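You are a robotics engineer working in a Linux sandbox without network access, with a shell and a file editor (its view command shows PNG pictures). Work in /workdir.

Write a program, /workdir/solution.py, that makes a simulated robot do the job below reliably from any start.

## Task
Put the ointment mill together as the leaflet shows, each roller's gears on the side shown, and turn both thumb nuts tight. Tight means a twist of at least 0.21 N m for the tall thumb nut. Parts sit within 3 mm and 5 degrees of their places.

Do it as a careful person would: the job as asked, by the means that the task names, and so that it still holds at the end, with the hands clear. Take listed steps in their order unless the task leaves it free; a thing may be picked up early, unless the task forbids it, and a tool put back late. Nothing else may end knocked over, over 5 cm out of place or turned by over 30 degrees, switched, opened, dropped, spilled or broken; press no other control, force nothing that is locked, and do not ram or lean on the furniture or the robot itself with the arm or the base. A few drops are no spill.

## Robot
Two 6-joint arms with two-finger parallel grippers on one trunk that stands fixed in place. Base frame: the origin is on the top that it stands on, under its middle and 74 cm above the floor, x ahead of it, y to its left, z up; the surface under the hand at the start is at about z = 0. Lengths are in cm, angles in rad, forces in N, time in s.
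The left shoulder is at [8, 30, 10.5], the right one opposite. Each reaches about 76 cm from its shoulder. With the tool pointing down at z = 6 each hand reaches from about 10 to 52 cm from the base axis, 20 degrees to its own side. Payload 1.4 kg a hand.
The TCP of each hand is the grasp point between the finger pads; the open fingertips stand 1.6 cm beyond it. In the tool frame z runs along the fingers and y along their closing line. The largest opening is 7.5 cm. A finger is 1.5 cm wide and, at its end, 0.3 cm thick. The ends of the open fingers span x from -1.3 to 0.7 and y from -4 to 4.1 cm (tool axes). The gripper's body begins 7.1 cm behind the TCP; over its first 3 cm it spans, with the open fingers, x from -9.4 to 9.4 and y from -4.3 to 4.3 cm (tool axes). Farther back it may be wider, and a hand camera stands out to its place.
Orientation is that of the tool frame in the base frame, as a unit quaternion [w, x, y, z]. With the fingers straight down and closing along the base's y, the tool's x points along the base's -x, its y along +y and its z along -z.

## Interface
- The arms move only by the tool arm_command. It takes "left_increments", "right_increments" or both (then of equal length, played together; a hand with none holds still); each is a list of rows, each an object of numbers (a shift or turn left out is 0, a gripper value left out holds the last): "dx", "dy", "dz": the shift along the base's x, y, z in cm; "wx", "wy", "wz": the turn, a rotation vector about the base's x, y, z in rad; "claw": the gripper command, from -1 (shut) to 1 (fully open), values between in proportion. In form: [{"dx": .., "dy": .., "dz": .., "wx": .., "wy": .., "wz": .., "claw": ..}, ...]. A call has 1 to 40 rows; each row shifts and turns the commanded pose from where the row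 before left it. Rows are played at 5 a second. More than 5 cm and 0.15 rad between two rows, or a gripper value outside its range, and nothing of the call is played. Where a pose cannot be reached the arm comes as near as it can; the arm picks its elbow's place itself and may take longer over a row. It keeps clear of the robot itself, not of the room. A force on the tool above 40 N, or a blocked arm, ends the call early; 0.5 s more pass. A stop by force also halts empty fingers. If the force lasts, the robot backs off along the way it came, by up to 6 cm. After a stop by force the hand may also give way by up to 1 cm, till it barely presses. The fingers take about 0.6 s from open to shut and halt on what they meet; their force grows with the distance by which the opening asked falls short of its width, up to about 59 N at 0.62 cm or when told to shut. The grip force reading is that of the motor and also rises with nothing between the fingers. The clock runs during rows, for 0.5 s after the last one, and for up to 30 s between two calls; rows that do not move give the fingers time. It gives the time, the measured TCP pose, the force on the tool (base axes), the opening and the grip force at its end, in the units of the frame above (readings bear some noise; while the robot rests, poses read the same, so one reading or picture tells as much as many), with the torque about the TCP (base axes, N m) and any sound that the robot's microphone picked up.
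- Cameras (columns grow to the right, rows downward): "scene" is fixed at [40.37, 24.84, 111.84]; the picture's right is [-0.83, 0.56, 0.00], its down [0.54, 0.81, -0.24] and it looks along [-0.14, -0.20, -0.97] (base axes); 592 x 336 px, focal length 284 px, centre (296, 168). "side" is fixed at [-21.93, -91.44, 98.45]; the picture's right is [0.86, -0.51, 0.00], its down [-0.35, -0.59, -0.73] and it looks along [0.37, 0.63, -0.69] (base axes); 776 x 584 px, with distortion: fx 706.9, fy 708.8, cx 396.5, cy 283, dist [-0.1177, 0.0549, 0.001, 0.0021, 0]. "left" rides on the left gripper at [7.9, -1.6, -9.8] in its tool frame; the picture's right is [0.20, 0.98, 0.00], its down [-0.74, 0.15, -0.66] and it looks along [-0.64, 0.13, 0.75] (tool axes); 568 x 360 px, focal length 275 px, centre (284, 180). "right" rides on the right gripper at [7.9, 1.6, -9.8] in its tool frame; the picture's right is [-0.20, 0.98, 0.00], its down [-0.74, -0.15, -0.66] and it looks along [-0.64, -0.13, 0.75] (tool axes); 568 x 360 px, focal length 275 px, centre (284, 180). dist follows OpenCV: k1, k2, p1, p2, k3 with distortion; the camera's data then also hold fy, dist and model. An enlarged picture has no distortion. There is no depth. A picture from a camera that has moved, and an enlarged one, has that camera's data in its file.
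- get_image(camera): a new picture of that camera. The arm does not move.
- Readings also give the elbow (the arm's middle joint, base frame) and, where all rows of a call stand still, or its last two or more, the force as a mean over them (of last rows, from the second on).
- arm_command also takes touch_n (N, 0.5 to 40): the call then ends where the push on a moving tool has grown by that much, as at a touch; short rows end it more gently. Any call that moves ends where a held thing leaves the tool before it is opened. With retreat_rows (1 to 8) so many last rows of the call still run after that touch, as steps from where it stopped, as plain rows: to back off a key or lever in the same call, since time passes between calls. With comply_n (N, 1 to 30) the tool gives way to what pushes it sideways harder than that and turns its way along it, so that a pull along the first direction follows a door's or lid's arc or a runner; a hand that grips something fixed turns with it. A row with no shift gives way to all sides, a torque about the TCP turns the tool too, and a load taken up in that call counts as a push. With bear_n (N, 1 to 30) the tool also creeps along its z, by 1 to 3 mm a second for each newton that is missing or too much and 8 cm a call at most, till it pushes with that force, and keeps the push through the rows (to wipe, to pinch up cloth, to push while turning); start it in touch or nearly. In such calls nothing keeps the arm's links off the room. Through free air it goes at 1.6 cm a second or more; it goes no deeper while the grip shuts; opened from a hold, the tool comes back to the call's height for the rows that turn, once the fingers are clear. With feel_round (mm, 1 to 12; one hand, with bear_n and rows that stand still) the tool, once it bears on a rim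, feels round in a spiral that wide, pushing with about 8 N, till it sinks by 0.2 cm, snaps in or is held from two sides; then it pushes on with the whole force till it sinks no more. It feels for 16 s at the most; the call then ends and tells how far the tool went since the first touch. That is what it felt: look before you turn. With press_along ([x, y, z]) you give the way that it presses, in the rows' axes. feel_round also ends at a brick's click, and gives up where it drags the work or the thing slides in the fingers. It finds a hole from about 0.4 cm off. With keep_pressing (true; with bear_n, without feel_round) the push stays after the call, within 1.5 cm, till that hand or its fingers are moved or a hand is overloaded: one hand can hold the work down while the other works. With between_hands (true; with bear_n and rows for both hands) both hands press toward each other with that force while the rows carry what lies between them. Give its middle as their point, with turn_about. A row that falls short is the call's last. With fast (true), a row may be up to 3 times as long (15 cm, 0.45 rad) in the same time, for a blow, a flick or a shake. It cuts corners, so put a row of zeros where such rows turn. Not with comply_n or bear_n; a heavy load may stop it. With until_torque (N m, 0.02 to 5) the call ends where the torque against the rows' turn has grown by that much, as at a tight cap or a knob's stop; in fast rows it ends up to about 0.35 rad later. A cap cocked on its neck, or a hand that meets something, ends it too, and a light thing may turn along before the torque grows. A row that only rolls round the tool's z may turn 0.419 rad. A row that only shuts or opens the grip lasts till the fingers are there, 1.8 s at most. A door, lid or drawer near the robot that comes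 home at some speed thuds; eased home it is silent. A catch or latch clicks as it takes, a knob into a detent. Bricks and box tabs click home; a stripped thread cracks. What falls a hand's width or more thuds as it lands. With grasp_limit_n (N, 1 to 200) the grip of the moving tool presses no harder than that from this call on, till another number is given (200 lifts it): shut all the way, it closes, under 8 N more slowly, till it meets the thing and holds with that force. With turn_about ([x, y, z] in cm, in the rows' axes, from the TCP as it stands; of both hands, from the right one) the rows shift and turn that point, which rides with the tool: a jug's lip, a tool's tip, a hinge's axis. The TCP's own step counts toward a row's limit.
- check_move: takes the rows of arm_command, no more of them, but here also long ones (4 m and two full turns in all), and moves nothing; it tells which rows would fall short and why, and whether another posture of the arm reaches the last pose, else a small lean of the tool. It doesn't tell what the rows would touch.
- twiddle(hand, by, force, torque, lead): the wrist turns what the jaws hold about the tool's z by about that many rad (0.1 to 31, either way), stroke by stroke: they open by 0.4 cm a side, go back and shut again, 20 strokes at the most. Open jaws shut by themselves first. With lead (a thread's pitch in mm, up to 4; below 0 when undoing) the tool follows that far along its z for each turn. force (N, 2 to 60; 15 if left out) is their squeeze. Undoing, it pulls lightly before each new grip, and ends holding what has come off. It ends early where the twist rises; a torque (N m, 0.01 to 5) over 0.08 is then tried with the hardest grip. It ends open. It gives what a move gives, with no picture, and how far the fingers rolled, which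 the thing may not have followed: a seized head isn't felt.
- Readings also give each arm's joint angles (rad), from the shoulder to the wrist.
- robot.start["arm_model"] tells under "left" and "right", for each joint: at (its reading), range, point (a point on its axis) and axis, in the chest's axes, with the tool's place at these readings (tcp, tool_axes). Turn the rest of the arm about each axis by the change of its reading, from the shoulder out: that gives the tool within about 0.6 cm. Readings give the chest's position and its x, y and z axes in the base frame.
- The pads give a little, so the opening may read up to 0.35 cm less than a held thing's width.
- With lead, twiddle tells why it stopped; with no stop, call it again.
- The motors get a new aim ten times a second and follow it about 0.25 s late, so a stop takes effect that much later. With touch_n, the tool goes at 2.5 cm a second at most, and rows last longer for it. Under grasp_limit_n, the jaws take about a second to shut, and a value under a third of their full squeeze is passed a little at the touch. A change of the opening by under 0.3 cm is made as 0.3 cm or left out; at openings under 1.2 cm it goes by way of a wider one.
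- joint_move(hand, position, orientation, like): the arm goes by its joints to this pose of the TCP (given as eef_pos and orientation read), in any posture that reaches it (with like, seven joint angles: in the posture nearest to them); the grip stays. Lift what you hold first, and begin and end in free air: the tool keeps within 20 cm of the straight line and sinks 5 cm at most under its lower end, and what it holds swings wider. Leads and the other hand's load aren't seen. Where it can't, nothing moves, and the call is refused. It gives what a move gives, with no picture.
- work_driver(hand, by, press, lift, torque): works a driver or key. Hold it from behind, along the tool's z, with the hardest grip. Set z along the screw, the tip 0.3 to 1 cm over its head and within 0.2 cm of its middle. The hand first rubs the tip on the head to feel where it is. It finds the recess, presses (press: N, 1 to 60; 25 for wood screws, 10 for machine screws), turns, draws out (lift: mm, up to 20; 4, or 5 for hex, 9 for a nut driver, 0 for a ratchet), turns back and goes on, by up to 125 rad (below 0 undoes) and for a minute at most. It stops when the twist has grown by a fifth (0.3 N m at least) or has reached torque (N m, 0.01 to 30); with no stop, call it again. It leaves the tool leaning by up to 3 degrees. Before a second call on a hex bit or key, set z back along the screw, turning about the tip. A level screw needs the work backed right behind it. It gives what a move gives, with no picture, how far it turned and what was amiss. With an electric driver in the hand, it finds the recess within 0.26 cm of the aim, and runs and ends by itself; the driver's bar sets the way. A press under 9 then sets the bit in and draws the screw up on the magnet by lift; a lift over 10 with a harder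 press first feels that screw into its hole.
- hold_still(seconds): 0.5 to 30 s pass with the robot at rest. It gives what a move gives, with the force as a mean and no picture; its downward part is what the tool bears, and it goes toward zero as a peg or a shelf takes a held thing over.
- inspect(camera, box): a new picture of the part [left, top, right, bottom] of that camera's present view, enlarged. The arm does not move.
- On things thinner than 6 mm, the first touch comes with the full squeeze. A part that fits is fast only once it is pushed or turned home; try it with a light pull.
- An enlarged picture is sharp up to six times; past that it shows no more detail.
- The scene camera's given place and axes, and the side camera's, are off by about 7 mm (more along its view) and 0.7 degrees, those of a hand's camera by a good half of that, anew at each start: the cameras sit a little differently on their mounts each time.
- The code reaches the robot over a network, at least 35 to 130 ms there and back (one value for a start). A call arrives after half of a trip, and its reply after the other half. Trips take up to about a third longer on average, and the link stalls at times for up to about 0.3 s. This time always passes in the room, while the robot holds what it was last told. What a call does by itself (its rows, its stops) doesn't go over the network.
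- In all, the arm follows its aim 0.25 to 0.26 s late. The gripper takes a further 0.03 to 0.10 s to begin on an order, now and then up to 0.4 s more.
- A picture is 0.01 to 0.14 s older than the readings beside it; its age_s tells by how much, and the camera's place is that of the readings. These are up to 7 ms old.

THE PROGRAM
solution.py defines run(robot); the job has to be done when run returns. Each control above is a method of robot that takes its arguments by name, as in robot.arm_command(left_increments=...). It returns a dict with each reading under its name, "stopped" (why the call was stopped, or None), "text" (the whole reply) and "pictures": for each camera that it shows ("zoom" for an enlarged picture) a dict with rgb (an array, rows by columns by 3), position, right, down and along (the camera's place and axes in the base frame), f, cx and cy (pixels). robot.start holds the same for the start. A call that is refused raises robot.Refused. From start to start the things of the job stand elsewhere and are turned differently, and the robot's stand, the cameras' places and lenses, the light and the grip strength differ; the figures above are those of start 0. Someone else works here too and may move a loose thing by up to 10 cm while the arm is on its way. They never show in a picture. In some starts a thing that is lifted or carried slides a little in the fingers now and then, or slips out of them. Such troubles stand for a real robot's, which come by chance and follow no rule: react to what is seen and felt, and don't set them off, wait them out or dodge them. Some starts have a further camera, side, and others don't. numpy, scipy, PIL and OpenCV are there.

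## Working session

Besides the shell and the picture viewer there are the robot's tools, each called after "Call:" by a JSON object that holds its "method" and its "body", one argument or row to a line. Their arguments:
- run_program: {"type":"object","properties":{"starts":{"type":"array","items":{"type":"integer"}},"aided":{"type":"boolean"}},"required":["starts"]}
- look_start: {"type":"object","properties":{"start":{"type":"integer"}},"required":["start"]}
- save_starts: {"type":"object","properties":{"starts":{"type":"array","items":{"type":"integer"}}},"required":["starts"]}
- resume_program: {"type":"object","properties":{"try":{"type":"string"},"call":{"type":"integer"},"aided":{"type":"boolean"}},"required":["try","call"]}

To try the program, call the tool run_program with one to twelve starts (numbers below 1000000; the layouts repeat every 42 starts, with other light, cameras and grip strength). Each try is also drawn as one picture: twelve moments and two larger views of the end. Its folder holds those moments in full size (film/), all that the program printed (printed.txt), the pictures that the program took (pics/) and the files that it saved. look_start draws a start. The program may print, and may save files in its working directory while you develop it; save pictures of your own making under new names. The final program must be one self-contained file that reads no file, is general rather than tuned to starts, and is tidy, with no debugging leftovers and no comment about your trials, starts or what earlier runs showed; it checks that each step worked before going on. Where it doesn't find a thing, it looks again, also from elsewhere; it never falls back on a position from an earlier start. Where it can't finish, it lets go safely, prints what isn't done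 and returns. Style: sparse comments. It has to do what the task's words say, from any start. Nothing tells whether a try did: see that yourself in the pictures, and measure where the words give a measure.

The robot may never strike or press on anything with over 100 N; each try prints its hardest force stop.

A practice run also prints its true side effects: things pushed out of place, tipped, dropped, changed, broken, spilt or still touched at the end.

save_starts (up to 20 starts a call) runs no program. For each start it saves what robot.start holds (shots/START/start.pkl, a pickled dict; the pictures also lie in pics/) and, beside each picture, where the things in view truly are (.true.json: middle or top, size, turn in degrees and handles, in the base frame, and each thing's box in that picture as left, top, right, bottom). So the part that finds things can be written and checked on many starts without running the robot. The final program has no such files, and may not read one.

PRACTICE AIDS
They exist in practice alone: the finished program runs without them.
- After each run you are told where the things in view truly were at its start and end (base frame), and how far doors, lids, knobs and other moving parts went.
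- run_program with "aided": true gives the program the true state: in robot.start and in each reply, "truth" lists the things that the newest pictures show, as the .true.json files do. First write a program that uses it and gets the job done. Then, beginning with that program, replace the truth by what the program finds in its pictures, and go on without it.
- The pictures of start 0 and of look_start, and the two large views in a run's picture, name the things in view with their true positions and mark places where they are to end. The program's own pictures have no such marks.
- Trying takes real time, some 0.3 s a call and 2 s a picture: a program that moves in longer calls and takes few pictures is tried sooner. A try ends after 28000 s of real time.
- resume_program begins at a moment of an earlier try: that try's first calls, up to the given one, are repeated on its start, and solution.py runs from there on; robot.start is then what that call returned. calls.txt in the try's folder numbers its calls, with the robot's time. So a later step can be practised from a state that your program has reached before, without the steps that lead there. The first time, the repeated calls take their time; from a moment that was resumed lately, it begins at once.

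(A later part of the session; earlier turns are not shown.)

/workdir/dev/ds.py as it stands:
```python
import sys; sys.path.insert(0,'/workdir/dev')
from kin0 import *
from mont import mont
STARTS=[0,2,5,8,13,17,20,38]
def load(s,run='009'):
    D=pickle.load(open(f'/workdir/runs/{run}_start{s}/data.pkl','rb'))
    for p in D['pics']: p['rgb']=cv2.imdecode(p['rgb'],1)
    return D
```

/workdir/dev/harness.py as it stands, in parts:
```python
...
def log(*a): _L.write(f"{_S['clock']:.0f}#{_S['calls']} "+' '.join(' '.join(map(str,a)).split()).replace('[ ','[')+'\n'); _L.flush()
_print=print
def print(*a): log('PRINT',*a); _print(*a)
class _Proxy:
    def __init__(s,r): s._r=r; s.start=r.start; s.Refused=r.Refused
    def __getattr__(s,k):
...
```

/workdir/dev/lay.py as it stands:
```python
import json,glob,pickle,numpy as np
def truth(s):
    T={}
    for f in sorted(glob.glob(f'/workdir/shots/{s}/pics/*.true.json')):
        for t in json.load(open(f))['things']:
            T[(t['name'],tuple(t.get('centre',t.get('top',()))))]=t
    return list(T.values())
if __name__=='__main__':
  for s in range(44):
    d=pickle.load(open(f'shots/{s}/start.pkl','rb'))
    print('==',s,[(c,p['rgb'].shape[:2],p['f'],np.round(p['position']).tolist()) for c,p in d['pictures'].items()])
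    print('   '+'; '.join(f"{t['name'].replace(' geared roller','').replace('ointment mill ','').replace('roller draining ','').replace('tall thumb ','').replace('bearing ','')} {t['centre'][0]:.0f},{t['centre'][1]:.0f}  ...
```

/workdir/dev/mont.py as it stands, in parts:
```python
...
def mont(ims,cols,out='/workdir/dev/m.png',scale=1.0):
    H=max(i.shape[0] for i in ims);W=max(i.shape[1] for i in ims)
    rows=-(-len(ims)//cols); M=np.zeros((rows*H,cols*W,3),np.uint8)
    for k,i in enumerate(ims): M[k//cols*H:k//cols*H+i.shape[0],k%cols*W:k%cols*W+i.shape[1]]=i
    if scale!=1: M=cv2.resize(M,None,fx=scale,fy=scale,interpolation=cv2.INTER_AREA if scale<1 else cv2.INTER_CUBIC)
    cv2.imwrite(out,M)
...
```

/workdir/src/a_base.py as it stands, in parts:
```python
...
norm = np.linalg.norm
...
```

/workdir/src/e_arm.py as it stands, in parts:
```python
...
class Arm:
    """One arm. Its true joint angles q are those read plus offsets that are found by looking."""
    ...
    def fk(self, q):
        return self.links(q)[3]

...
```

Call:
{"method": "run_program", "body": {
  "starts": [1,2,6,13,17,38],
  "aided": true
}}

```text
start 1: the program ran to its end; ended at 1778 s after 892 calls; force stops 2, the hardest at 59 N; side effects: none; picture: runs/021_start1/film.png
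truly, at the start (base frame, cm): drip pan middle [39.5, -6.0, 0.9], turned 98.0 degrees; outlet chute middle [53.5, -18.2, 3.3], turned 82.0 degrees; feed hopper middle [16.8, -11.9, 1.9], turned 114.0 degrees; bearing bar middle [19.5, 2.8, 1.8], turned 86.0 degrees; bearing bar middle [41.0, -22.9, 1.8], turned -64.0 degrees; red geared roller middle [36.1, 37.0, 3.9], turned 3.0 degrees; yellow geared roller middle [34.8, 44.4, 3.9], turned 3.0 degrees; green geared roller middle [35.6, 29.5, 3.9], turned 3.0 degrees; tall thumb nut middle [38.7, 59.4, 1.5], turned 179.0 degrees; tall thumb nut middle [15.3, 23.0, 1.5], turned 13.0 degrees; roller draining rack middle [35.1, 39.4, 2.3], turned 3.0 degrees; ointment mill frame middle [30.4, 15.0, 7.2], turned -90.0 degrees; leaflet middle [66.3, 13.0, 13.3], turned -90.0 degrees; batch label box middle [69.9, -43.0, 2.5], turned -102.0 degrees
truly, at the end (base frame, cm): drip pan middle [30.8, 17.9, 3.9], turned 66.0 degrees; outlet chute middle [53.5, -18.2, 3.3], turned 82.0 degrees; feed hopper middle [32.7, 16.8, 12.6], turned 66.0 degrees; bearing bar middle [28.3, 12.0, 10.9], turned -114.0 degrees; bearing bar middle [33.3, 23.5, 10.9], turned -113.0 degrees; red geared roller middle [34.3, 15.3, 8.5], turned -113.0 degrees; yellow geared roller middle [30.8, 17.8, 8.5], turned -113.0 degrees; green geared roller middle [27.0, 19.4, 8.5], turned -114.0 degrees; tall thumb nut middle [38.7, 59.4, 1.5], turned 179.0 degrees; tall thumb nut middle [35.3, 22.6, 14.6], turned -180.0 degrees; ointment mill frame middle [28.6, 18.7, 7.2], turned -113.0 degrees; roller draining rack middle [35.6, 40.5, 2.3], turned 3.0 degrees; leaflet middle [66.3, 13.0, 13.3], turned -90.0 degrees

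<run_path>.Trouble: the left arm stopped: left hand out of reach, approached as far as the arm can

start 2: the program ran to its end; ended at 425 s after 227 calls; force stops 0; side effects: none; picture: runs/021_start2/film.png
truly, at the start (base frame, cm): drip pan middle [24.1, -5.2, 0.9], turned 57.0 degrees; outlet chute middle [47.2, -3.5, 3.3], turned 82.0 degrees; feed hopper middle [23.1, -24.5, 1.9], turned -133.0 degrees; bearing bar middle [39.6, -17.7, 1.8], turned -135.0 degrees; bearing bar middle [51.9, -30.7, 1.8], turned -63.0 degrees; red geared roller middle [37.6, 36.8, 3.9], turned 2.0 degrees; yellow geared roller middle [36.5, 44.3, 3.9], turned 2.0 degrees; green geared roller middle [36.9, 29.3, 3.9], turned 2.0 degrees; tall thumb nut middle [52.4, 37.9, 1.5], turned -34.0 degrees; tall thumb nut middle [29.4, 54.9, 1.5], turned 85.0 degrees; roller draining rack middle [36.6, 39.2, 2.3], turned 2.0 degrees; ointment mill frame middle [30.4, 15.0, 7.2], turned -90.0 degrees; leaflet middle [66.3, 15.0, 13.3], turned -90.0 degrees; batch label box middle [69.9, -43.0, 2.5], turned -102.0 degrees
truly, at the end (base frame, cm): drip pan middle [32.7, 15.0, 3.9], turned 89.0 degrees; outlet chute middle [47.2, -3.5, 3.3], turned 82.0 degrees; feed hopper middle [23.1, -24.5, 1.9], turned -133.0 degrees; bearing bar middle [39.6, -17.7, 1.8], turned -135.0 degrees; bearing bar middle [51.9, -30.7, 1.8], turned -63.0 degrees; red geared roller middle [37.6, 36.8, 3.9], turned 2.0 degrees; yellow geared roller middle [36.5, 44.3, 3.9], turned 2.0 degrees; green geared roller middle [36.9, 29.3, 3.9], turned 2.0 degrees; tall thumb nut middle [52.4, 37.9, 1.5], turned -34.0 degrees; tall thumb nut middle [29.4, 54.9, 1.5], turned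 85.0 degrees
raise Trouble(f"no {seat.kind.name} is to be seen")
<run_path>.Trouble: no red roller is to be seen

start 6: the program ran to its end; ended at 2234 s after 1040 calls; force stops 1, the hardest at 40 N; side effects: w mill nut2 is still touched; picture: runs/021_start6/film.png
truly, at the start (base frame, cm): drip pan middle [23.1, -22.1, 0.9], turned -77.0 degrees; outlet chute middle [50.6, -30.8, 3.3], turned 112.0 degrees; feed hopper middle [15.7, -43.7, 1.9], turned 92.0 degrees; bearing bar middle [63.6, -31.2, 1.8], turned -47.0 degrees; bearing bar middle [41.2, -43.8, 1.8], turned 166.0 degrees; red geared roller middle [38.4, 23.3, 3.9], turned -1.0 degrees; yellow geared roller middle [37.6, 30.8, 3.9], turned -1.0 degrees; green geared roller middle [37.3, 15.8, 3.9], turned -1.0 degrees; tall thumb nut middle [50.2, 10.0, 1.5], turned 74.0 degrees; tall thumb nut middle [21.6, 23.5, 1.5], turned 58.0 degrees; roller draining rack middle [37.5, 25.7, 2.3], turned -1.0 degrees; leaflet middle [65.7, 5.1, 13.3], turned -90.0 degrees; ointment mill frame middle [30.4, -5.0, 7.2], turned -90.0 degrees; cream base tub middle [69.9, 55.0, 7.0], turned -78.0 degrees
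truly, at the end (base frame, cm): drip pan middle [32.9, -5.2, 3.9], turned -90.0 degrees; outlet chute middle [50.8, -22.8, 3.3], turned 112.0 degrees; feed hopper middle [35.0, -5.1, 12.6], turned -90.0 degrees; bearing bar middle [32.9, 1.3, 10.9], turned -90.0 degrees; bearing bar middle [32.9, -11.2, 10.9], turned -90.0 degrees; red geared roller middle [37.1, -5.9, 8.5], turned -90.0 degrees; yellow geared roller middle [32.9, -4.9, 8.5], turned -90.0 degrees; green geared roller middle [28.7, -4.9, 8.5], turned -90.0 degrees; tall thumb nut middle [50.2, 10.0, 1.5], turned 74.0 degrees; tall thumb nut middle [35.0, 1.2, 14.6], turned -83.0 degrees; ointment mill frame middle [30.4, -5.0, 7.2], turned -90.0 degrees; roller draining rack middle [37.5, 25.8, 2.3], turned -1.0 degrees; leaflet middle [65.7, 5.1, 13.3], turned -90.0 degrees
ped in row 15 (left hand): the held thing left the tool; the commanded pose is now the measured one

start 13: the program ran to its end; ended at 308 s after 135 calls; force stops 0; side effects: w mill pan is still touched; picture: runs/021_start13/film.png
truly, at the start (base frame, cm): drip pan middle [38.5, -10.4, 0.9], turned 25.0 degrees; outlet chute middle [42.1, 23.7, 3.3], turned 79.0 degrees; feed hopper middle [21.5, -8.2, 1.9], turned -54.0 degrees; bearing bar middle [54.9, -21.5, 1.8], turned 99.0 degrees; bearing bar middle [23.7, -28.8, 1.8], turned 54.0 degrees; red geared roller middle [26.6, 30.9, 3.9], turned 3.0 degrees; yellow geared roller middle [25.4, 38.4, 3.9], turned 3.0 degrees; green geared roller middle [26.1, 23.4, 3.9], turned 3.0 degrees; tall thumb nut middle [24.9, 51.4, 1.5], turned 163.0 degrees; tall thumb nut middle [39.2, 51.0, 1.5], turned -61.0 degrees; roller draining rack middle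 [25.6, 33.3, 2.3], turned 3.0 degrees; ointment mill frame middle [25.4, 10.0, 7.2], turned -90.0 degrees; leaflet middle [61.0, 7.4, 13.3], turned -90.0 degrees; batch label box middle [64.9, -48.0, 2.5], turned -102.0 degrees
truly, at the end (base frame, cm): drip pan middle [27.3, 10.2, 8.1], turned 90.0 degrees; outlet chute middle [42.1, 23.7, 3.3], turned 79.0 degrees; feed hopper middle [21.5, -8.2, 1.9], turned -54.0 degrees; bearing bar middle [54.9, -21.5, 1.8], turned 99.0 degrees; bearing bar middle [23.7, -28.8, 1.8], turned 54.0 degrees; red geared roller middle [26.6, 30.9, 3.9], turned 3.0 degrees; yellow geared roller middle [25.4, 38.4, 3.9], turned 3.0 degrees; green geared roller middle [26.1, 23.4, 3.9], turned 3.0 degrees; tall thumb nut middle [24.9, 51.4, 1.5], turned 163.0 degrees; tall thumb nut middle [39.2, 51.0, 1.5], turned -61.0 degrees; ointment mill frame middle [25.4, 10.0, 7.2], turned -90.0 degrees; roller draining rack middle [25.6, 33.3, 2.3], turned 3.0 degrees; leaflet middle [61.0, 7.4, 13.3], turned -90.0 degrees
~~~~~~~~~~~~^^^^^
  File "solution.py", line 1392, in free_hand
    raise RuntimeError
RuntimeError

start 17: the program ran to its end; ended at 724 s after 350 calls; force stops 0; side effects: w mill middle is still touched; picture: runs/021_start17/film.png
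truly, at the start (base frame, cm): drip pan middle [45.1, -33.3, 0.9], turned 146.0 degrees; outlet chute middle [44.0, -61.6, 3.3], turned 139.0 degrees; feed hopper middle [17.8, -58.9, 1.9], turned -8.0 degrees; bearing bar middle [16.0, -46.1, 1.8], turned -79.0 degrees; bearing bar middle [30.0, -47.8, 1.8], turned 164.0 degrees; red geared roller middle [34.2, 15.6, 3.9], turned 6.0 degrees; yellow geared roller middle [32.6, 23.0, 3.9], turned 6.0 degrees; green geared roller middle [34.0, 8.1, 3.9], turned 6.0 degrees; tall thumb nut middle [51.3, -12.5, 1.5], turned 178.0 degrees; tall thumb nut middle [44.9, -5.2, 1.5], turned -149.0 degrees; roller draining rack middle [33.0, 18.0, 2.3], turned 6.0 degrees; ointment mill frame middle [30.4, -15.0, 7.2], turned -90.0 degrees; leaflet middle [66.3, -15.0, 13.3], turned -90.0 degrees; cream base tub middle [69.9, 45.0, 7.0], turned -78.0 degrees
truly, at the end (base frame, cm): drip pan middle [32.9, -15.2, 3.9], turned -90.0 degrees; outlet chute middle [44.0, -61.6, 3.3], turned 139.0 degrees; feed hopper middle [17.8, -58.9, 1.9], turned -8.0 degrees; bearing bar middle [16.0, -46.1, 1.8], turned -79.0 degrees; bearing bar middle [30.0, -47.8, 1.8], turned 164.0 degrees; red geared roller middle [37.1, -15.9, 8.5], turned -90.0 degrees; yellow geared roller middle [32.9, -15.1, 12.8], turned -90.0 degrees; green geared roller middle [34.0, 8.1, 3.9], turned 6.0 degrees; tall thumb nut middle [51.3, -12.5, 1.5], turned 178.0 degrees; tall thumb nut middle [44.9, -5.2, 1.5], turned -149.0 degrees; ointment mill frame middle [30.4, -15.0, 7.2], turned -90.0 degrees; leaflet middle [66.3, -15.0, 13.3], turned -90.0 degrees; roller draining rack middle [33.0, 18.0, 2.3], turned 6.0 degrees
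~~~~~~~~~~~~^^^^^
  File "solution.py", line 1392, in free_hand
    raise RuntimeError
RuntimeError

start 38: the program ran to its end; ended at 1971 s after 955 calls; force stops 0; side effects: none; picture: runs/021_start38/film.png
truly, at the start (base frame, cm): drip pan middle [25.7, -6.0, 0.9], turned -43.0 degrees; outlet chute middle [48.7, 19.8, 3.3], turned 86.0 degrees; feed hopper middle [46.0, -24.9, 1.9], turned 143.0 degrees; bearing bar middle [20.4, -22.1, 1.8], turned -1.0 degrees; bearing bar middle [58.4, -20.9, 1.8], turned -153.0 degrees; red geared roller middle [37.8, 41.6, 3.9], turned 1.0 degrees; yellow geared roller middle [36.8, 49.1, 3.9], turned 1.0 degrees; green geared roller middle [37.0, 34.1, 3.9], turned 1.0 degrees; tall thumb nut middle [51.5, 31.4, 1.5], turned 77.0 degrees; tall thumb nut middle [10.1, 48.6, 1.5], turned -143.0 degrees; roller draining rack middle [36.9, 44.0, 2.3], turned 1.0 degrees; batch label box middle [69.9, -43.0, 2.5], turned -102.0 degrees; ointment mill frame middle [30.4, 15.0, 7.2], turned -90.0 degrees
truly, at the end (base frame, cm): drip pan middle [32.9, 15.2, 3.9], turned -90.0 degrees; outlet chute middle [48.7, 19.8, 3.3], turned 86.0 degrees; feed hopper middle [35.0, 14.9, 12.6], turned -90.0 degrees; bearing bar middle [33.0, 21.2, 10.9], turned -90.0 degrees; bearing bar middle [32.9, 8.7, 10.9], turned -90.0 degrees; red geared roller middle [37.1, 14.2, 8.5], turned -90.0 degrees; yellow geared roller middle [32.9, 15.1, 8.5], turned -90.0 degrees; green geared roller middle [28.6, 14.9, 8.5], turned -90.0 degrees; tall thumb nut middle [35.0, 21.3, 14.6], turned 35.0 degrees; tall thumb nut middle [2.4, 44.5, 1.3], turned -179.0 degrees; roller draining rack middle [36.9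, 44.1, 2.3], turned 1.0 degrees; leaflet middle [65.6, 9.2, 13.3], turned -88.0 degrees; ointment mill frame middle [30.4, 15.0, 7.2], turned -90.0 degrees; batch label box middle [69.9, -43.0, 2.5], turned -102.0 degrees
 raise Trouble(f"no {seat.kind.name} is to be seen")
<run_path>.Trouble: no thumb nut is to be seen
```

```bash
cd /workdir && cat > sm <<'E'
#!/bin/bash
# summary of a run
for d in /workdir/runs/$(printf %03d $1)_start${2:-*}; do echo "== ${d##*/}"; grep -E "${P:-TROUBLE|STOPPED|EXC|PRINT|KEY|CHECK .*False}" $d/log.txt | cut -c1-${W:-130} | head -${N:-12}; done
E
chmod +x sm; ./sm 21; for s in 38 6; do grep STROKE runs/021_start$s/log.txt | sed 's/F \[[^]]*\]//; s/STROKE //' | cut -c1-130 | awk 'NR<3||NR>11'; done
```

```text
== 021_start1
158#62 TROUBLE the drip pan is not where it was seen
751#389 KEY left hand out of reach, approached as far as the arm can row 3 (row 3: the arm would meet the robot's body; short by 0
751#389 TROUBLE the left arm stopped: left hand out of reach, approached as far as the arm can
786#407 KEY left hand out of reach, approached as far as the arm can row 4 (row 4: the arm would meet the robot's body; short by 0
786#407 TROUBLE the left arm stopped: left hand out of reach, approached as far as the arm can
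1243#619 STOPPED stopped in row 21 (left hand): the held thing left the tool; the commanded pose is now the measured one
1243#619 KEY stopped in row 21 (left hand) the held thing left the tool; the commanded pose is now the measured one
1243#619 TROUBLE the left arm stopped: stopped in row 21 (left hand): the held thing left the tool; the commanded pose is now the 
1285#641 STOPPED stopped in row 14 (left hand): the held thing left the tool; the commanded pose is now the measured one
1285#641 KEY stopped in row 14 (left hand) the held thing left the tool; the commanded pose is now the measured one
1285#641 TROUBLE the left arm stopped: stopped in row 14 (left hand): the held thing left the tool; the commanded pose is now the 
1328#665 STOPPED stopped in row 7 (left hand): the held thing left the tool; the commanded pose is now the measured one
== 021_start13
262#116 CHECK drip pan False 0.86 [1.95 0.05 3.06] TRUE [2.4 0.2 3.9] yaw 91 tilt 0 mine-true [-0.4 -0.1 0.1] myaw 0 frame [25.4, 
308#135 TROUBLE the left arm finds no free way
308#135 EXC ['run:1552', 'main:1563', 'persist:1404', 'free_hand:1392'] RuntimeError
== 021_start17
724#350 TROUBLE the yellow roller does not go in
724#350 EXC ['run:1552', 'main:1563', 'persist:1404', 'free_hand:1392'] RuntimeError
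== 021_start2
237#101 CHECK drip pan False 0.76 [2.85 -0.05 2.97] TRUE [2.5 -0.1 3.9] yaw 90 tilt 0 mine-true [0.3 0. -0. ] myaw -1 frame [30.4,
389#187 TROUBLE no red roller is to be seen
401#197 TROUBLE no red roller is to be seen
401#203 TROUBLE no red roller is to be seen
401#209 TROUBLE no red roller is to be seen
401#215 TROUBLE no red roller is to be seen
401#221 TROUBLE no red roller is to be seen
401#227 TROUBLE no red roller is to be seen
401#227 EXC ['run:1552', 'main:1563', 'persist:1406', 'bring:1338'] <run_path>.Trouble: no red roller is to be seen
== 021_start38
1137#567 STOPPED stopped in row 14 (left hand): the held thing left the tool; the commanded pose is now the measured one
1137#567 KEY stopped in row 14 (left hand) the held thing left the tool; the commanded pose is now the measured one
1137#567 TROUBLE the left arm stopped: stopped in row 14 (left hand): the held thing left the tool; the commanded pose is now the 
1700#817 TROUBLE the thumb nut is not where it was seen
1738#840 TROUBLE no thumb nut is to be seen
1784#863 TROUBLE no thumb nut is to be seen
1831#886 TROUBLE no thumb nut is to be seen
1877#909 TROUBLE no thumb nut is to be seen
1924#932 TROUBLE no thumb nut is to be seen
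1971#955 TROUBLE no thumb nut is to be seen
1971#955 EXC ['run:1552', 'main:1563', 'persist:1406', 'bring:1338'] <run_path>.Trouble: no thumb nut is to be seen
== 021_start6
225#79 KEY right hand out of reach, approached as far as the arm can row 22 (row 22: the arm would meet the robot's body; short by
225#79 TROUBLE the right arm stopped: right hand out of reach, approached as far as the arm can
302#107 KEY right hand out of reach, approached as far as the arm can row 40 (row 40: the arm would meet the robot's body; short b
302#107 TROUBLE the right arm stopped: right hand out of reach, approached as far as the arm can
389#138 KEY right hand out of reach, approached as far as the arm can row 37 (row 37: the arm would meet the robot's body; short b
389#138 TROUBLE the right arm stopped: right hand out of reach, approached as far as the arm can
1163#551 STOPPED stopped in row 22 (left hand): the force on the tool passed its limit at 40 N (the readings are from after the st
1163#551 KEY stops so far 1, the hardest at 40 N
1163#551 KEY stopped in row 22 (left hand) the force on the tool passed its limit at 40 N (the readings are from after the stop); 
1163#551 TROUBLE the left arm stopped: stopped in row 22 (left hand): the force on the tool passed its limit at 40 N (the readings
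1164#552 KEY stops so far 1, the hardest at 40 N
1166#553 KEY stops so far 1, the hardest at 40 N
845#441 0 19 10 z 13.73 lag [1. 6. -1. -1. -9. 10.] M [0.09 0.12 0.15] 0.1  11.2 TRUE [4.6 6.3 15.2] yaw -84 tilt 0
863#449 1 19 10 z 13.75 lag [-2. 3. 2. -5. -6. 18.] M [0.04 0.2 0.06] 0.08  11.6 TRUE [4.6 6.3 15.2] yaw 133 tilt 0
1049#530 11 19 10 z 13.33 lag [2. 1. 3. 0. -1. 10.] M [0.13 0.13 0.07] 0.09  11.7 TRUE [4.6 6.3 14.8] yaw 163 tilt 0
1066#537 12 19 10 z 13.23 lag [7. 4. -3. 7. -1. 5.] M [0.08 0.11 0.11] 0.08  8.7 TRUE [4.6 6.3 14.7] yaw 20 tilt 0
1083#544 13 19 10 z 13.2 lag [8. -1. 4. 5. 1. 6.] M [0.14 0.11 0.1 ] 0.07  12.0 TRUE [4.6 6.3 14.7] yaw -123 tilt
1102#552 14 19 10 z 13.23 lag [8. 8. -3. 5. -14. 5.] M [0.12 0.19 0.12] 0.08  12.0 TRUE [4.6 6.3 14.7] yaw 94 tilt 0
1120#560 15 19 10 z 13.25 lag [6. 3. 1. -5. -18. 4.] M [-0.01 0.01 0.11] 0.07  7.0 TRUE [4.6 6.3 14.6] yaw 50 tilt 0
1215#605 0 20 10 z 13.22 lag [-0. -4. 4. -8. 5. 15.] M [0.05 0.09 0.11] 0.02  8.0 TRUE [4.6 6.3 14.6] yaw 49 tilt 0
1234#613 1 20 10 z 13.26 lag [3. -5. 3. -6. 8. 13.] M [-0.08 0.02 0.1 ] 0.07  8.1 TRUE [4.6 6.3 14.6] yaw 48 tilt 0
1252#621 2 20 10 z 13.26 lag [-2. -3. 3. -9. -11. 14.] M [0.07 -0.05 0.1 ] 0.07  7.8 TRUE [4.6 6.3 14.6] yaw 47 tilt 0
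1271#629 3 20 10 z 13.28 lag [4. -8. 5. -11. 17. 16.] M [-0.07 0.09 0.13] 0.09  9.1 TRUE [4.6 6.3 14.6] yaw 44 tilt 0
1290#637 4 20 10 z 13.26 lag [5. -9. 7. -9. 25. 17.] M [-0.03 0.14 0.13] 0.06  7.4 TRUE [4.6 6.3 14.6] yaw 43 tilt 0
1308#645 5 20 10 z 13.26 lag [3. -7. 3. -7. 33. 21.] M [0.03 0.12 0.12] 0.09  5.9 TRUE [4.6 6.3 14.6] yaw 43 tilt 0
1327#653 6 20 10 z 13.27 lag [-1. -7. 9. -19. 0. 20.] M [-0.09 0.16 0.1 ] 0.16  11.1 TRUE [4.6 6.3 14.6] yaw 43 tilt 0
1346#661 7 20 10 z 13.26 lag [-3. -5. 7. -15. -10. 23.] M [0.04 0.07 0.15] 0.15  9.5 TRUE [4.6 6.3 14.6] yaw 42 tilt 0
1364#669 8 20 10 z 13.25 lag [-2. -8. 9. -20. -2. 30.] M [-0.01 0.1 0.17] 0.16  10.7 TRUE [4.6 6.3 14.6] yaw 42 tilt 0
1384#678 9 20 10 z 13.21 lag [-3. -6. 7. -13. -2. 30.] M [0.1 0.06 0.19] 0.19  11.2 TRUE [4.6 6.3 14.6] yaw 41 tilt 0
1403#686 10 20 10 z 13.19 lag [-1. -6. 10. -15. -6. 28.] M [-0.02 0.05 0.21] 0.16  10.7 TRUE [4.6 6.3 14.6] yaw 41 tilt 0
1422#695 11 20 10 z 13.26 lag [0. -7. 8. -17. 8. 29.] M [0.04 0.06 0.14] 0.19  11.8 TRUE [4.6 6.3 14.6] yaw 38 tilt 0
1442#703 12 20 10 z 13.25 lag [-12. -5. 10. -27. -48. 22.] M [0.04 0.04 0.11] 0.08  7.9 TRUE [4.6 6.3 14.6] yaw 37 tilt 0
1460#711 13 20 10 z 13.25 lag [-8. -4. 7. -19. -6. 32.] M [-0.1 0.05 0.13] 0.1  9.3 TRUE [4.6 6.3 14.6] yaw 37 tilt 0
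1479#719 14 20 10 z 13.26 lag [-4. -3. 6. -16. -1. 27.] M [0.02 0.05 0.14] 0.16  10.5 TRUE [4.6 6.3 14.6] yaw 37 tilt 0
1498#727 15 20 10 z 13.27 lag [-4. -6. 9. -20. -7. 35.] M [-0.02 0.03 0.21] 0.13  10.5 TRUE [4.6 6.3 14.6] yaw 37 tilt 0
1516#735 16 20 10 z 13.27 lag [-1. -7. 7. -19. 7. 39.] M [-0.05 0.12 0.21] 0.26  11.3 TRUE [4.6 6.3 14.6] yaw 37 tilt 0
1535#743 17 20 10 z 13.27 lag [-2. -3. 6. -20. -6. 29.] M [-0.03 -0.13 0.13] 0.14  10.2 TRUE [4.6 6.3 14.6] yaw 37 tilt 0
1554#751 18 20 10 z 13.28 lag [-3. -7. 8. -21. -2. 36.] M [0.08 0.01 0.19] 0.15  11.1 TRUE [4.6 6.3 14.6] yaw 36 tilt 0
1573#759 19 20 10 z 13.26 lag [-3. -2. 6. -17. -11. 35.] M [-0.08 0.19 0.16] 0.16  11.5 TRUE [4.6 6.3 14.6] yaw 36 tilt 0
1592#767 20 20 10 z 13.29 lag [-2. -6. 8. -19. -5. 34.] M [-0.02 0.1 0.22] 0.16  12.5 TRUE [4.6 6.3 14.6] yaw 36 tilt 0
1611#775 21 20 10 z 13.3 lag [-6. -6. 6. -20. 3. 37.] M [0. 0.14 0.11] 0.14  10.5 TRUE [4.6 6.3 14.6] yaw 36 tilt 0
1626#783 22 4 14 z 13.27 lag [-2. 10. -4. -6. 30. 39.] M [0. -0.04 0.26] 0.21  11.1 TRUE [4.6 6.3 14.6] yaw 36 tilt 0
1646#792 23 4 18 z 13.27 lag [-3. 8. -1. -9. 36. 45.] M [0.13 0.08 0.26] 0.28  16.8 TRUE [4.6 6.3 14.6] yaw 35 tilt 0
1665#801 24 4 22 z 13.29 lag [-3. 8. -3. -6. 34. 52.] M [-0.17 0.04 0.28] 0.27  19.6 TRUE [4.6 6.3 14.6] yaw 35 tilt 0
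1685#810 25 4 26 z 13.29 lag [-4. 12. -7. -2. 39. 58.] M [-0.09 0.03 0.38] 0.29  25.1 TRUE [4.6 6.3 14.6] yaw 35 tilt 0
1103#524 0 19 10 z 13.81 lag [-0. 2. -0. -4. 6. 13.] M [0.05 0.09 0.09] 0.11  11.0 TRUE [4.6 6.3 15.2] yaw 169 tilt 0
1125#534 1 19 10 z 13.71 lag [0. -7. 11. -20. 11. 76.] M [-1.8 -2.17 -0.17] -0.07  12.6 TRUE [4.6 6.2 15.2] yaw 30 tilt 0
1361#643 8 18 10 z 13.69 lag [-1. 6. -7. 38. -11. 22.] M [0.08 0.1 0.1 ] 0.09  13.1 TRUE [4.6 6.2 14.8] yaw -1 tilt 0
1383#654 9 18 10 z 13.64 lag [0. 2. -1. 36. -7. 20.] M [0.09 0.11 0.07] 0.08  10.9 TRUE [4.6 6.2 14.7] yaw -134 tilt
1402#663 10 18 10 z 13.62 lag [2. 2. -3. 36. -3. 20.] M [-0.03 0.03 0.07] 0.06  7.3 TRUE [4.6 6.2 14.7] yaw 104 tilt 0
1516#717 0 19 10 z 13.29 lag [0. 5. -8. -0. -5. 28.] M [0.05 0.04 0.19] 0.15  8.8 TRUE [4.6 6.2 14.6] yaw -76 tilt 0
1534#725 1 19 10 z 13.23 lag [-1. -0. 2. -7. -7. 20.] M [0.01 -0.02 0.18] 0.16  9.7 TRUE [4.6 6.2 14.6] yaw -76 tilt 0
1554#734 2 19 10 z 13.23 lag [1. -4. 5. -8. 7. 28.] M [0.02 0.09 0.23] 0.2  7.9 TRUE [4.6 6.2 14.6] yaw -77 tilt 0
1572#742 3 19 10 z 13.17 lag [3. 3. -9. 23. 9. 26.] M [-0.04 -0.05 0.19] 0.15  6.7 TRUE [4.6 6.2 14.6] yaw -77 tilt 0
1596#751 4 19 10 z 13.17 lag [-0. -3. -1. 36. -6. 26.] M [0.03 -0.05 0.12] 0.11  9.0 TRUE [4.6 6.2 14.6] yaw -79 tilt 0
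1799#844 0 19 10 z 13.24 lag [1. -1. 4. -10. -6. 14.] M [-0.08 0.05 0.18] 0.17  6.8 TRUE [4.6 6.2 14.6] yaw -80 tilt 0
1818#852 1 19 10 z 13.24 lag [0. 2. -1. -4. -6. 15.] M [-0.01 0.03 0.18] 0.17  8.4 TRUE [4.6 6.2 14.6] yaw -80 tilt 0
1837#861 2 19 10 z 13.2 lag [-8. 1. 5. 9. -31. 22.] M [-0.01 0.06 0.13] 0.13  6.1 TRUE [4.6 6.2 14.6] yaw -80 tilt 0
1857#870 3 19 10 z 13.07 lag [-4. -3. 7. 23. -20. 23.] M [-0.02 0.07 0.15] 0.16  7.3 TRUE [4.6 6.2 14.6] yaw -80 tilt 0
1973#923 0 19 10 z 13.19 lag [1. -6. 8. -3. 8. 27.] M [0.1 0.04 0.23] 0.26  9.3 TRUE [4.6 6.2 14.6] yaw -81 tilt 0
1993#932 1 19 10 z 13.2 lag [14. -7. 7. 0. 51. 5.] M [-0.04 0.02 0.03] 0.07  1.9 TRUE [4.6 6.2 14.6] yaw -81 tilt 0
2014#942 2 19 10 z 13.03 lag [11. 4. -11. -16. 40. 8.] M [-0.03 0.06 0.06] 0.03  6.5 TRUE [4.6 6.2 14.6] yaw -81 tilt 0
2032#950 3 19 10 z 13.0 lag [0. -7. 7. -17. 0. 66.] M [-1.37 -1.59 -0.05] 0.02  7.9 TRUE [4.6 6.2 14.6] yaw -82 tilt 0
2049#957 4 19 10 z 13.18 lag [3. -0. -3. -7. 7. 20.] M [-0.04 0.07 0.15] 0.11  6.2 TRUE [4.6 6.2 14.6] yaw -82 tilt 0
2067#964 5 19 10 z 13.19 lag [5. -1. -4. -1. 12. 15.] M [0.13 0.03 0.12] 0.07  8.2 TRUE [4.6 6.2 14.6] yaw -82 tilt 0
2178#1016 0 19 10 z 13.22 lag [1. -4. 6. -12. 1. 18.] M [-0.15 -0.04 0.25] 0.14  10.0 TRUE [4.6 6.2 14.6] yaw -82 tilt 0
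2197#1024 1 19 10 z 13.21 lag [1. -2. 5. -14. -6. 15.] M [-0.02 -0.08 0.18] 0.21  8.3 TRUE [4.6 6.2 14.6] yaw -83 tilt 0
2217#1033 2 19 10 z 13.21 lag [-1. 2. -2. -5. -7. 19.] M [-0.04 0.13 0.15] 0.16  6.5 TRUE [4.6 6.2 14.6] yaw -83 tilt 0
```

```bash
cd /workdir && grep -h "robot's body" runs/021_start6/log.txt | head -1 | cut -c60-500; python3 - <<'E'
exec(open('/workdir/dev/lib.py').read())
class R: start=pickle.load(open('/workdir/shots/0/start.pkl','rb'))
A={'left':Arm(R,'left',1),'right':Arm(R,'right',-1)}
for s,ts in ((1,(751,786)),(6,(225,302,389))):
    W=pickle.load(open(f'/workdir/runs/021_start{s}/wr.pkl','rb')); n=0
    for r in W:
        if round(r['t']) in ts or (norm(r['F'])>14 and (n:=n+1)<9):
            print(s,round(r['t']),r['arm'][0],r['who'],r['load'],r['after'],A[r['arm']].fk(r['after'])[:3,3].round(),'F',r['F'].round(),'M',r['M'].round(1))
E
W=120 ./lg 21 1 "CHECKPOINT 7" "fit v|grips|claw|trim|load|KEY|TROUBLE|follow" | sed 's/lag \[[^]]*\]//' | awk 'NR>20' | head -20
```

```text
e arm can row 22 (row 22: the arm would meet the robot's body; short by 0.7 cm and 0.07 rad)
1 751 l follow None [-1.35 -0.25  2.41  1.18  0.17 -0.67] [14. 20.  5.] F [-0. -0.  2.] M [0.1 0.  0. ]
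1 786 l follow None [-1.36 -0.26  2.36  1.25  0.17 -0.67] [14. 20.  7.] F [2. 0. 3.] M [ 0.1 -0.  -0.1]
6 225 r follow None [ 0.32 -0.63  2.42  1.26  0.45  1.59] [ 18. -23.   8.] F [2. 1. 2.] M [-0.1 -0.1  0.1]
6 302 r follow None [ 0.22 -0.62  2.43  1.28  0.36  1.57] [ 18. -26.   8.] F [ 3. -2.  2.] M [-0.1  0.  -0.1]
6 389 r follow None [ 0.05 -0.6   2.42  1.3   0.5   1.61] [ 19. -25.   8.] F [ 1. -1.  2.] M [-0.1  0.1 -0.1]
6 1124 l follow None [-0.71  0.47  1.03  1.44 -0.47 -1.27] [35.  0. 18.] F [-13.  10.  -0.] M [-1.8 -2.2 -0.2]
6 1166 l follow None [-0.7   0.49  1.03  1.45 -0.51 -1.24] [35. -0. 17.] F [ -9.   3. -11.] M [-1.4 -1.7 -0. ]
6 2031 l follow None [-0.7   0.48  1.05  1.44 -0.51 -1.29] [35.  0. 17.] F [-11.   8.  -4.] M [-1.4 -1.6 -0. ]
1101#549 STROKE 11 20 10 z 13.36  M [0. 0.15 0.04] 0.08 F [-0.5 -0.4 0.6] 12.7 TRUE [4.6 6.
1122#559 STROKE 12 20 10 z 13.32  M [0.07 0.03 0.08] 0.12 F [-2. -0.1 -0.3] 13.0 TRUE [4.6 6
1144#569 STROKE 13 20 10 z 13.29  M [0.14 0.11 0.07] 0.07 F [-1.3 0.7 -0.3] 12.6 TRUE [4.6 6.3 1
1162#576 STROKE 14 20 10 z 13.25  M [0.06 0.01 0.21] 0.19 F [1.2 -0.1 0.5] 10.6 TRUE [4.6 
1188#590 STROKE 15 20 10 z 13.23  M [0.02 0.1 0.17] 0.1 F [-0.9 0.2 0. ] 11.1 TRUE [4.6 6
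1216#605 STROKE 16 20 10 z 13.23  M [0.02 0.03 0.16] 0.17 F [-2. -3.6 0. ] 5.8 TRUE [4.
1243#619 STOPPED stopped in row 21 (left hand): the held thing left the tool; the commanded pose is now the measured one
1255#630 identify v135 1s missing [] frame[-0.8 0.7]2 leaflet[-0.7 1.1]1 rack[-1.1 0.6]1 drip pan[-7.5 21.8]-6 red g[0.2
1285#641 STOPPED stopped in row 14 (left hand): the held thing left the tool; the commanded pose is now the measured one
1297#652 identify v138 1s missing [] frame[-0.8 0.7]2 leaflet[-0.7 1.1]1 rack[-1.1 0.6]1 drip pan[-7.5 21.8]-6 red g[0.2
1328#665 STOPPED stopped in row 7 (left hand): the held thing left the tool; the commanded pose is now the measured one
1341#676 identify v141 1s missing [] frame[-0.8 0.7]2 leaflet[-0.7 1.1]1 rack[-1.1 0.6]1 drip pan[-7.5 21.8]-6 red g[0.2
1384#695 STROKE 0 21 10 z 13.08  M [0.05 -0.01 0.05] 0.04 F [-1.8 -0.1 -2. ] 25.2 TRUE [6.6 4
1401#703 STOPPED stopped in row 8 (left hand): the held thing left the tool; the commanded pose is now the measured one
1413#714 identify v145 1s missing [] frame[-0.8 0.7]2 leaflet[-0.7 1.1]1 rack[-1.1 0.6]1 drip pan[-7.5 21.8]-6 red g[0.2
1456#733 STROKE 0 21 10 z 13.07  M [-0.02 0.02 0.03] 0.07 F [-1.6 0.7 -2. ] 30.4 TRUE [6.6 4.
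1486#748 STROKE 1 21 10 z 13.02  M [0.03 0.03 0.06] 0.01 F [-1. -0.5 -1.5] 28.3 TRUE [6.6 4.2
1514#763 STROKE 2 21 10 z 12.93  M [0.05 0. 0.07] 0.04 F [2. -0.4 0.8] 45.8 TRUE [6.6 4.2 14.
1544#778 STROKE 3 21 10 z 12.98  M [0.02 0.02 0.06] 0.03 F [0.8 0.2 0. ] 46.1 TRUE [6.6 4.2 
1573#793 STROKE 4 21 10 z 13.03  M [0.07 0.02 0.05] 0.08 F [-3.2 0.2 -2. ] 45.9 TRUE [6.6 4.
```

```bash
cd /workdir && ls runs/021_start1/film | head -20 | tr '\n' ' '; python3 - <<'E'
import cv2,glob,numpy as np
a=cv2.imread('/workdir/runs/021_start1/film.png'); print(a.shape); cv2.imwrite('/workdir/dev/m.png',cv2.resize(a,None,fx=1200/a.shape[1],fy=1200/a.shape[1],interpolation=cv2.INTER_AREA))
E
```

```text
00_0s.png 01_72s.png 02_123s.png 03_213s.png 04_300s.png 05_430s.png 06_594s.png 07_821s.png 08_1070s.png 09_1320s.png 10_1542s.png 11_1778s.png (1000, 1280, 3)
```

```bash
cd /workdir && python3 - <<'E'
import cv2,glob,numpy as np
ims=[cv2.imread(f) for f in ['/workdir/runs/021_start1/film/08_1070s.png']+sorted(glob.glob('/workdir/runs/021_start6/film/*'))[7:9]+['/workdir/runs/021_start1/film/09_1320s.png']]
print(ims[0].shape)
from dev.mont import mont
mont(ims,2,scale=600/ims[0].shape[1])
E
W=130 ./lg 21 1 "^1243#" "KEY|TROUBLE|identify" | head -34
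```

```text
(400, 640, 3)
1243#619 STOPPED stopped in row 21 (left hand): the held thing left the tool; the commanded pose is now the measured one
1244#620 claw (2,) 2.01 [0. -0.01 0.01]
1246#621 follow l 4 [33.6 22.6 19.1] err [0.05 0.22 0.03] [6 1 -4 5 3 -5] w 2.01
1254#622 follow l 31 [-4.6 51.6 25.1] err [-0.16 0.46 0.68] [-4 -3 -21 -12 2 -2] w 2.01
1265#631 follow l 31 [33.6 23.7 20.2] err [-0.41 0.08 -0.11] [0 -8 11 6 3 6] w 2.01
1266#632 claw (5.15,) 5.21 [0.01 0.02 0.02]
1267#634 fit v136 frame q38 n250 [-0.64 0.24 -0.26] [-3 -2 5]
1270#635 follow l 4 [33.9 22.6 17.5] err [-0.07 0.01 0.05] [-2 -10 8 -7 3 2] w 5.21
1275#636 follow l 23 [33.5 21.8 16.5] err [-0.18 0.14 0.09] [3 -11 8 -4 -3 -14] w 5.21
1276#638 fit v137 frame q47 n35 [0.28 0.07 0.01] [0 0 -2]
1276#638 fit v137 thumb nut q35 n68 p45 [0.01 -0. 0.07] [0 0 0]
1278#639 trim {} [-0.47 0.07 0.08] -> [-0.17 0.13 0.03] 1
1281#640 claw (0, 10) 2.67 [-0.88 0.46 0. ]
1285#641 STOPPED stopped in row 14 (left hand): the held thing left the tool; the commanded pose is now the measured one
1286#642 claw (2,) 2.01 [0.01 0.05 0.01]
1288#643 follow l 4 [30.5 24.9 19.3] err [0.18 -0.03 -0.06] [0 -1 5 -12 1 3] w 2.01
1296#644 follow l 31 [-4.3 51.2 24.1] err [0.12 0.11 -0.25] [-12 3 7 -3 11 10] w 2.01
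1306#653 follow l 31 [33.7 23.7 20.1] err [-0.32 0.07 -0.26] [0 5 4 11 4 7] w 2.01
1308#654 claw (5.15,) 5.21 [0.01 0.03 0. ]
1309#656 fit v139 frame q34 n229 [-0.3 0.18 -0.32] [-3 0 1]
1311#657 follow l 4 [34.1 22.6 17.5] err [0.07 -0.01 0.02] [-1 0 -1 -2 2 -3] w 5.21
1317#658 follow l 23 [33.7 21.8 16.7] err [-0.05 0.13 0.28] [2 -13 3 -6 1 -18] w 5.21
1318#660 fit v140 frame q41 n42 [0.38 -0.05 0.01] [0 3 -2]
1318#660 fit v140 thumb nut q32 n68 p50 [0.02 -0.01 -0.06] [0 1 0]
1322#663 trim {} [-0.03 0.12 0.34] -> [0.03 -0.04 -0.01] 3
1326#664 claw (0, 10) 2.48 [-0.92 0.48 -0.02]
1328#665 STOPPED stopped in row 7 (left hand): the held thing left the tool; the commanded pose is now the measured one
1330#666 claw (2,) 2.01 [0. -0.01 0. ]
1332#667 follow l 4 [30.5 22.6 19.3] err [0.07 0.18 0.13] [2 -7 3 -5 8 -1] w 2.01
1340#668 follow l 35 [-4.4 51.3 24.4] err [0.03 0.17 0.05] [-6 3 -4 -1 8 17] w 2.01
1350#677 follow l 31 [33.5 23.6 19.9] err [-0.52 -0.03 -0.31] [-6 -5 15 6 6 10] w 2.01
1352#678 claw (5.15,) 5.21 [0.05 0.07 0.01]
1353#680 fit v142 frame q30 n133 [-0.14 -0.43 -0.08] [-4 1 -8]
1356#681 follow l 4 [34. 22.6 17.4] err [-0.02 0.01 -0.01] [-2 -3 2 -1 3 -5] w 5.21
```

View /workdir/dev/m.png

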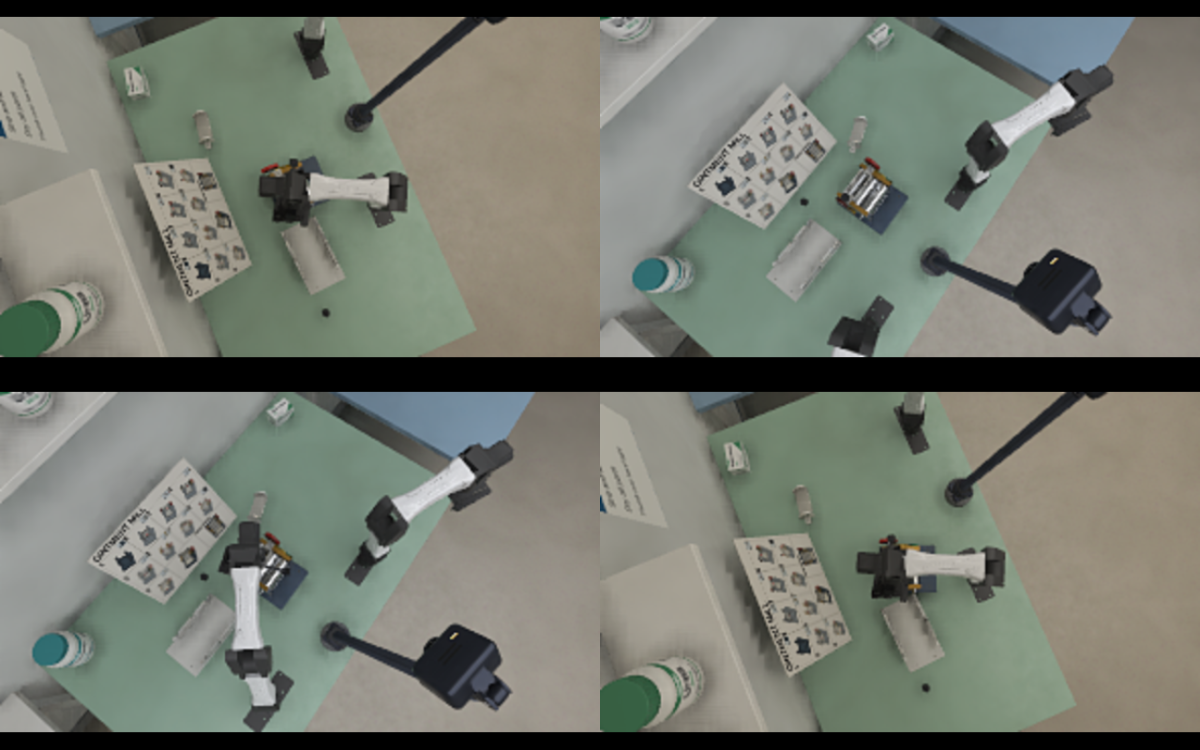

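```bash
cd /workdir && W=135 ./lg 21 1 "^1162#576" "KEY|TROUBLE|identify" | sed 's/TRUE.*//' | head -21; grep -E "force on the tool" runs/021_start1/log.txt | cut -c1-50 | grep STOPPED;  W=135 ./lg 21 6 "^1125#534" "KEY|TROUBLE|identify" | sed 's/TRUE.*//' | head -16;  python3 - <<'E'
exec(open('/workdir/dev/lib.py').read())
for run in ('021_start6','021_start38','021_start1','020_start3','020_start8'):
    W=pickle.load(open(f'/workdir/runs/{run}/wr.pkl','rb')); seen=set()
    for r in W:
        q=r['after']; k=(r['arm'],*(q[4:]/.3).round())
        if abs(q[5])>1.1 and abs(q[4])>.35 and k not in seen: seen.add(k); print(r['arm'][0],q[3:],round(norm(r['F'])),end='; ')
    print()
E
```

```text
1162#576 STROKE 14 20 10 z 13.25 lag [-3. -5. 10. -10. -6. 24.] M [0.06 0.01 0.21] 0.19 F [1.2 -0.1 0.5] 10.6 
1163#577 claw (5.15,) 5.15 [0.08 0.02 0.03]
1169#578 follow l 22 [33.6 21.6 16.2] err [-0.17 -0.05 -0.31] [2 -15 27 -26 -11 -25] w 5.15
1170#580 fit v132 frame q86 n45 [0.03 -0.01 -0.01] [1 0 0]
1170#580 fit v132 thumb nut q87 n68 p72 [-0.04 0.02 -0.02] [-3 -2 0]
1179#587 trim {} [-0.18 -0.05 -0.31] -> [-0.09 0.01 -0.18] 7
1182#588 claw (0, 10) 2.73 [0.01 -0.02 0. ]
1187#589 follow l 20 [33.9 22.4 16. ] err [-0.17 -0.2 -0.26] [-1 -6 19 -15 -10 18] w 2.76
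1188#590 STROKE 15 20 10 z 13.23 lag [-2. -6. 19. -16. -10. 18.] M [0.02 0.1 0.17] 0.1 F [-0.9 0.2 0. ] 11.1 
1190#591 claw (5.15,) 5.15 [0.03 0.01 0.01]
1196#592 follow l 22 [33.6 21.5 16.1] err [-0.09 -0.19 -0.32] [-2 -17 29 -32 -9 -19] w 5.15
1197#594 fit v133 frame q85 n46 [-0.04 -0.02 -0. ] [1 1 1]
1197#594 fit v133 thumb nut q86 n68 p77 [-0.03 0.02 -0. ] [-2 -1 0]
1207#602 trim {} [-0.04 -0.23 -0.32] -> [-0.05 0.03 -0.36] 8
1210#603 claw (0, 10) 2.76 [0.04 0.01 -0.01]
1215#604 follow l 20 [33.9 21.5 16.1] err [-0.21 -1.12 0.01] [-12 -11 22 -24 -48 21] w 2.6
1216#605 STROKE 16 20 10 z 13.23 lag [-11. -10. 22. -22. -48. 17.] M [0.02 0.03 0.16] 0.17 F [-2. -3.6 0. ] 5.8 
1218#606 claw (5.15,) 5.18 [-0.29 0.69 -0.12]
1223#607 follow l 22 [33.6 21.5 16.1] err [-0.12 -0.13 -0.34] [-1 -20 34 -36 -9 -25] w 5.18
1224#609 fit v134 frame q87 n44 [0.03 0.05 -0.01] [0 0 1]
1224#609 fit v134 thumb nut q86 n68 p75 [-0.04 0.02 0.01] [-3 -2 0]
1704#857 STOPPED stopped in row 6 (left hand): the
1777#891 STOPPED stopped in row 1 (left hand): the
1125#534 STROKE 1 19 10 z 13.71 lag [0. -7. 11. -20. 11. 76.] M [-1.8 -2.17 -0.17] -0.07 F [-13.5 9.2 0.3] 12.6 
1126#535 claw (5.15,) 5.15 [0.34 -0.21 0.02]
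1131#536 follow l 21 [33.6 1.4 17.4] err [0.08 -0.3 0.51] [1 -7 -11 -8 -10 -11] w 5.15
1132#538 fit v129 frame q39 n18 [-0.09 -0.29 -0.21] [0 0 1]
1132#538 fit v129 thumb nut q86 n74 p82 [-0.01 0.02 -0.01] [0 -1 0]
1134#539 trim {} [0.06 -0.29 0.46] -> [0.05 0.1 -0.13] 1
1137#540 claw (0, 10) 2.7 [0. 0.01 0.01]
1142#541 follow l 19 [34.3 2.4 16.7] err [0.08 0.2 -0.08] [2 3 -2 2 9 16] w 2.69
1143#542 STROKE 2 19 10 z 13.69 lag [1. 3. -3. 3. 9. 14.] M [0.09 0.09 0.05] 0.08 F [-2.1 0.9 -0.3] 11.8 
1144#543 claw (5.15,) 5.19 [-0.01 -0.04 -0. ]
1150#544 follow l 21 [33.6 1.6 17.1] err [0.06 -0.09 0.21] [4 -8 3 -12 -12 -14] w 5.19
1151#546 fit v130 frame q57 n22 [0.2 -0.59 -0.1 ] [2 1 -3]
1151#546 fit v130 thumb nut q37 n75 p60 [-0. 0.02 0.05] [-3 -1 0]
1155#549 trim {} [-0.19 0.49 0.29] -> [0.08 0.01 -0.16] 3
1158#550 claw (0, 10) 2.74 [-0.33 0.68 0. ]
1163#551 STOPPED stopped in row 22 (left hand): the force on the tool passed its limit at 40 N (the readings are from after the stop); 
l [ 1.32 -0.67  1.92] 2; l [ 1.25 -0.37  1.66] 1; l [ 1.28  0.46 -1.48] 1; r [ 1.31 -0.39  1.88] 1; r [ 1.06  0.59 -1.49] 1; r [ 1.02 -0.7   1.81] 1; r [1.26 0.45 1.59] 3; r [1.41 0.47 1.66] 1; r [1.28 0.36 1.57] 4; r [ 1.25 -0.35 -1.49] 3; l [1.21 0.36 1.65] 2; l [1.02 0.36 1.62] 1; l [ 1.45 -0.5  -1.37] 7; l [1.36 0.5  1.31] 2; l [ 1.44 -0.5  -1.33] 2; 
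l [ 1.34 -0.54  1.61] 2; l [ 1.4   0.64 -1.67] 3; l [ 1.38  0.44 -1.93] 1; l [ 1.23 -0.47  1.33] 1; r [ 1.32  0.51 -1.2 ] 1; r [ 0.58 -0.5   1.92] 0; r [ 1.05 -0.44 -1.19] 8; r [ 1.01 -0.45 -1.19] 5; l [ 1.5  -0.51 -1.49] 1; l [1.35 0.51 1.33] 2; l [1.42 0.52 1.49] 1; 
l [ 1.42  0.51 -1.91] 3; l [ 1.24 -0.54  1.63] 1; l [ 1.33 -0.42  1.51] 2; r [ 1.31 -0.52  1.81] 2; r [ 1.12  0.54 -1.34] 2; l [ 0.94 -0.48 -1.11] 2; l [ 1.48 -0.54 -1.52] 3; l [1.41 0.49 1.44] 2; l [ 1.5  -0.54 -1.68] 5; l [ 1.47 -0.4  -1.61] 9; 
l [ 1.34 -0.8   1.53] 1; l [ 1.32  0.51 -1.64] 1; l [ 1.38 -0.4   1.67] 1; r [ 1.28  0.7  -1.13] 2; r [ 1.   -0.51  1.37] 1; r [ 0.97  0.53 -1.56] 2; l [ 1.34 -0.47 -1.31] 3; l [1.42 0.53 1.49] 2; l [1.34 0.52 1.34] 2; l [ 1.39 -0.45 -1.31] 1; r [ 1.33 -0.44 -1.23] 1; r [1.37 0.5  1.22] 1; r [ 1.35 -0.49 -1.25] 5; 
l [ 1.29 -0.81  1.56] 1; l [ 1.29 -0.37  1.74] 1; l [ 1.33 -0.55  1.31] 2; r [ 1.2   0.66 -1.27] 4; r [ 1.13 -0.52  1.89] 2; r [ 0.92  0.43 -1.71] 1; r [ 1.42  0.61 -1.75] 2; l [1.41 0.35 1.26] 2; 
```

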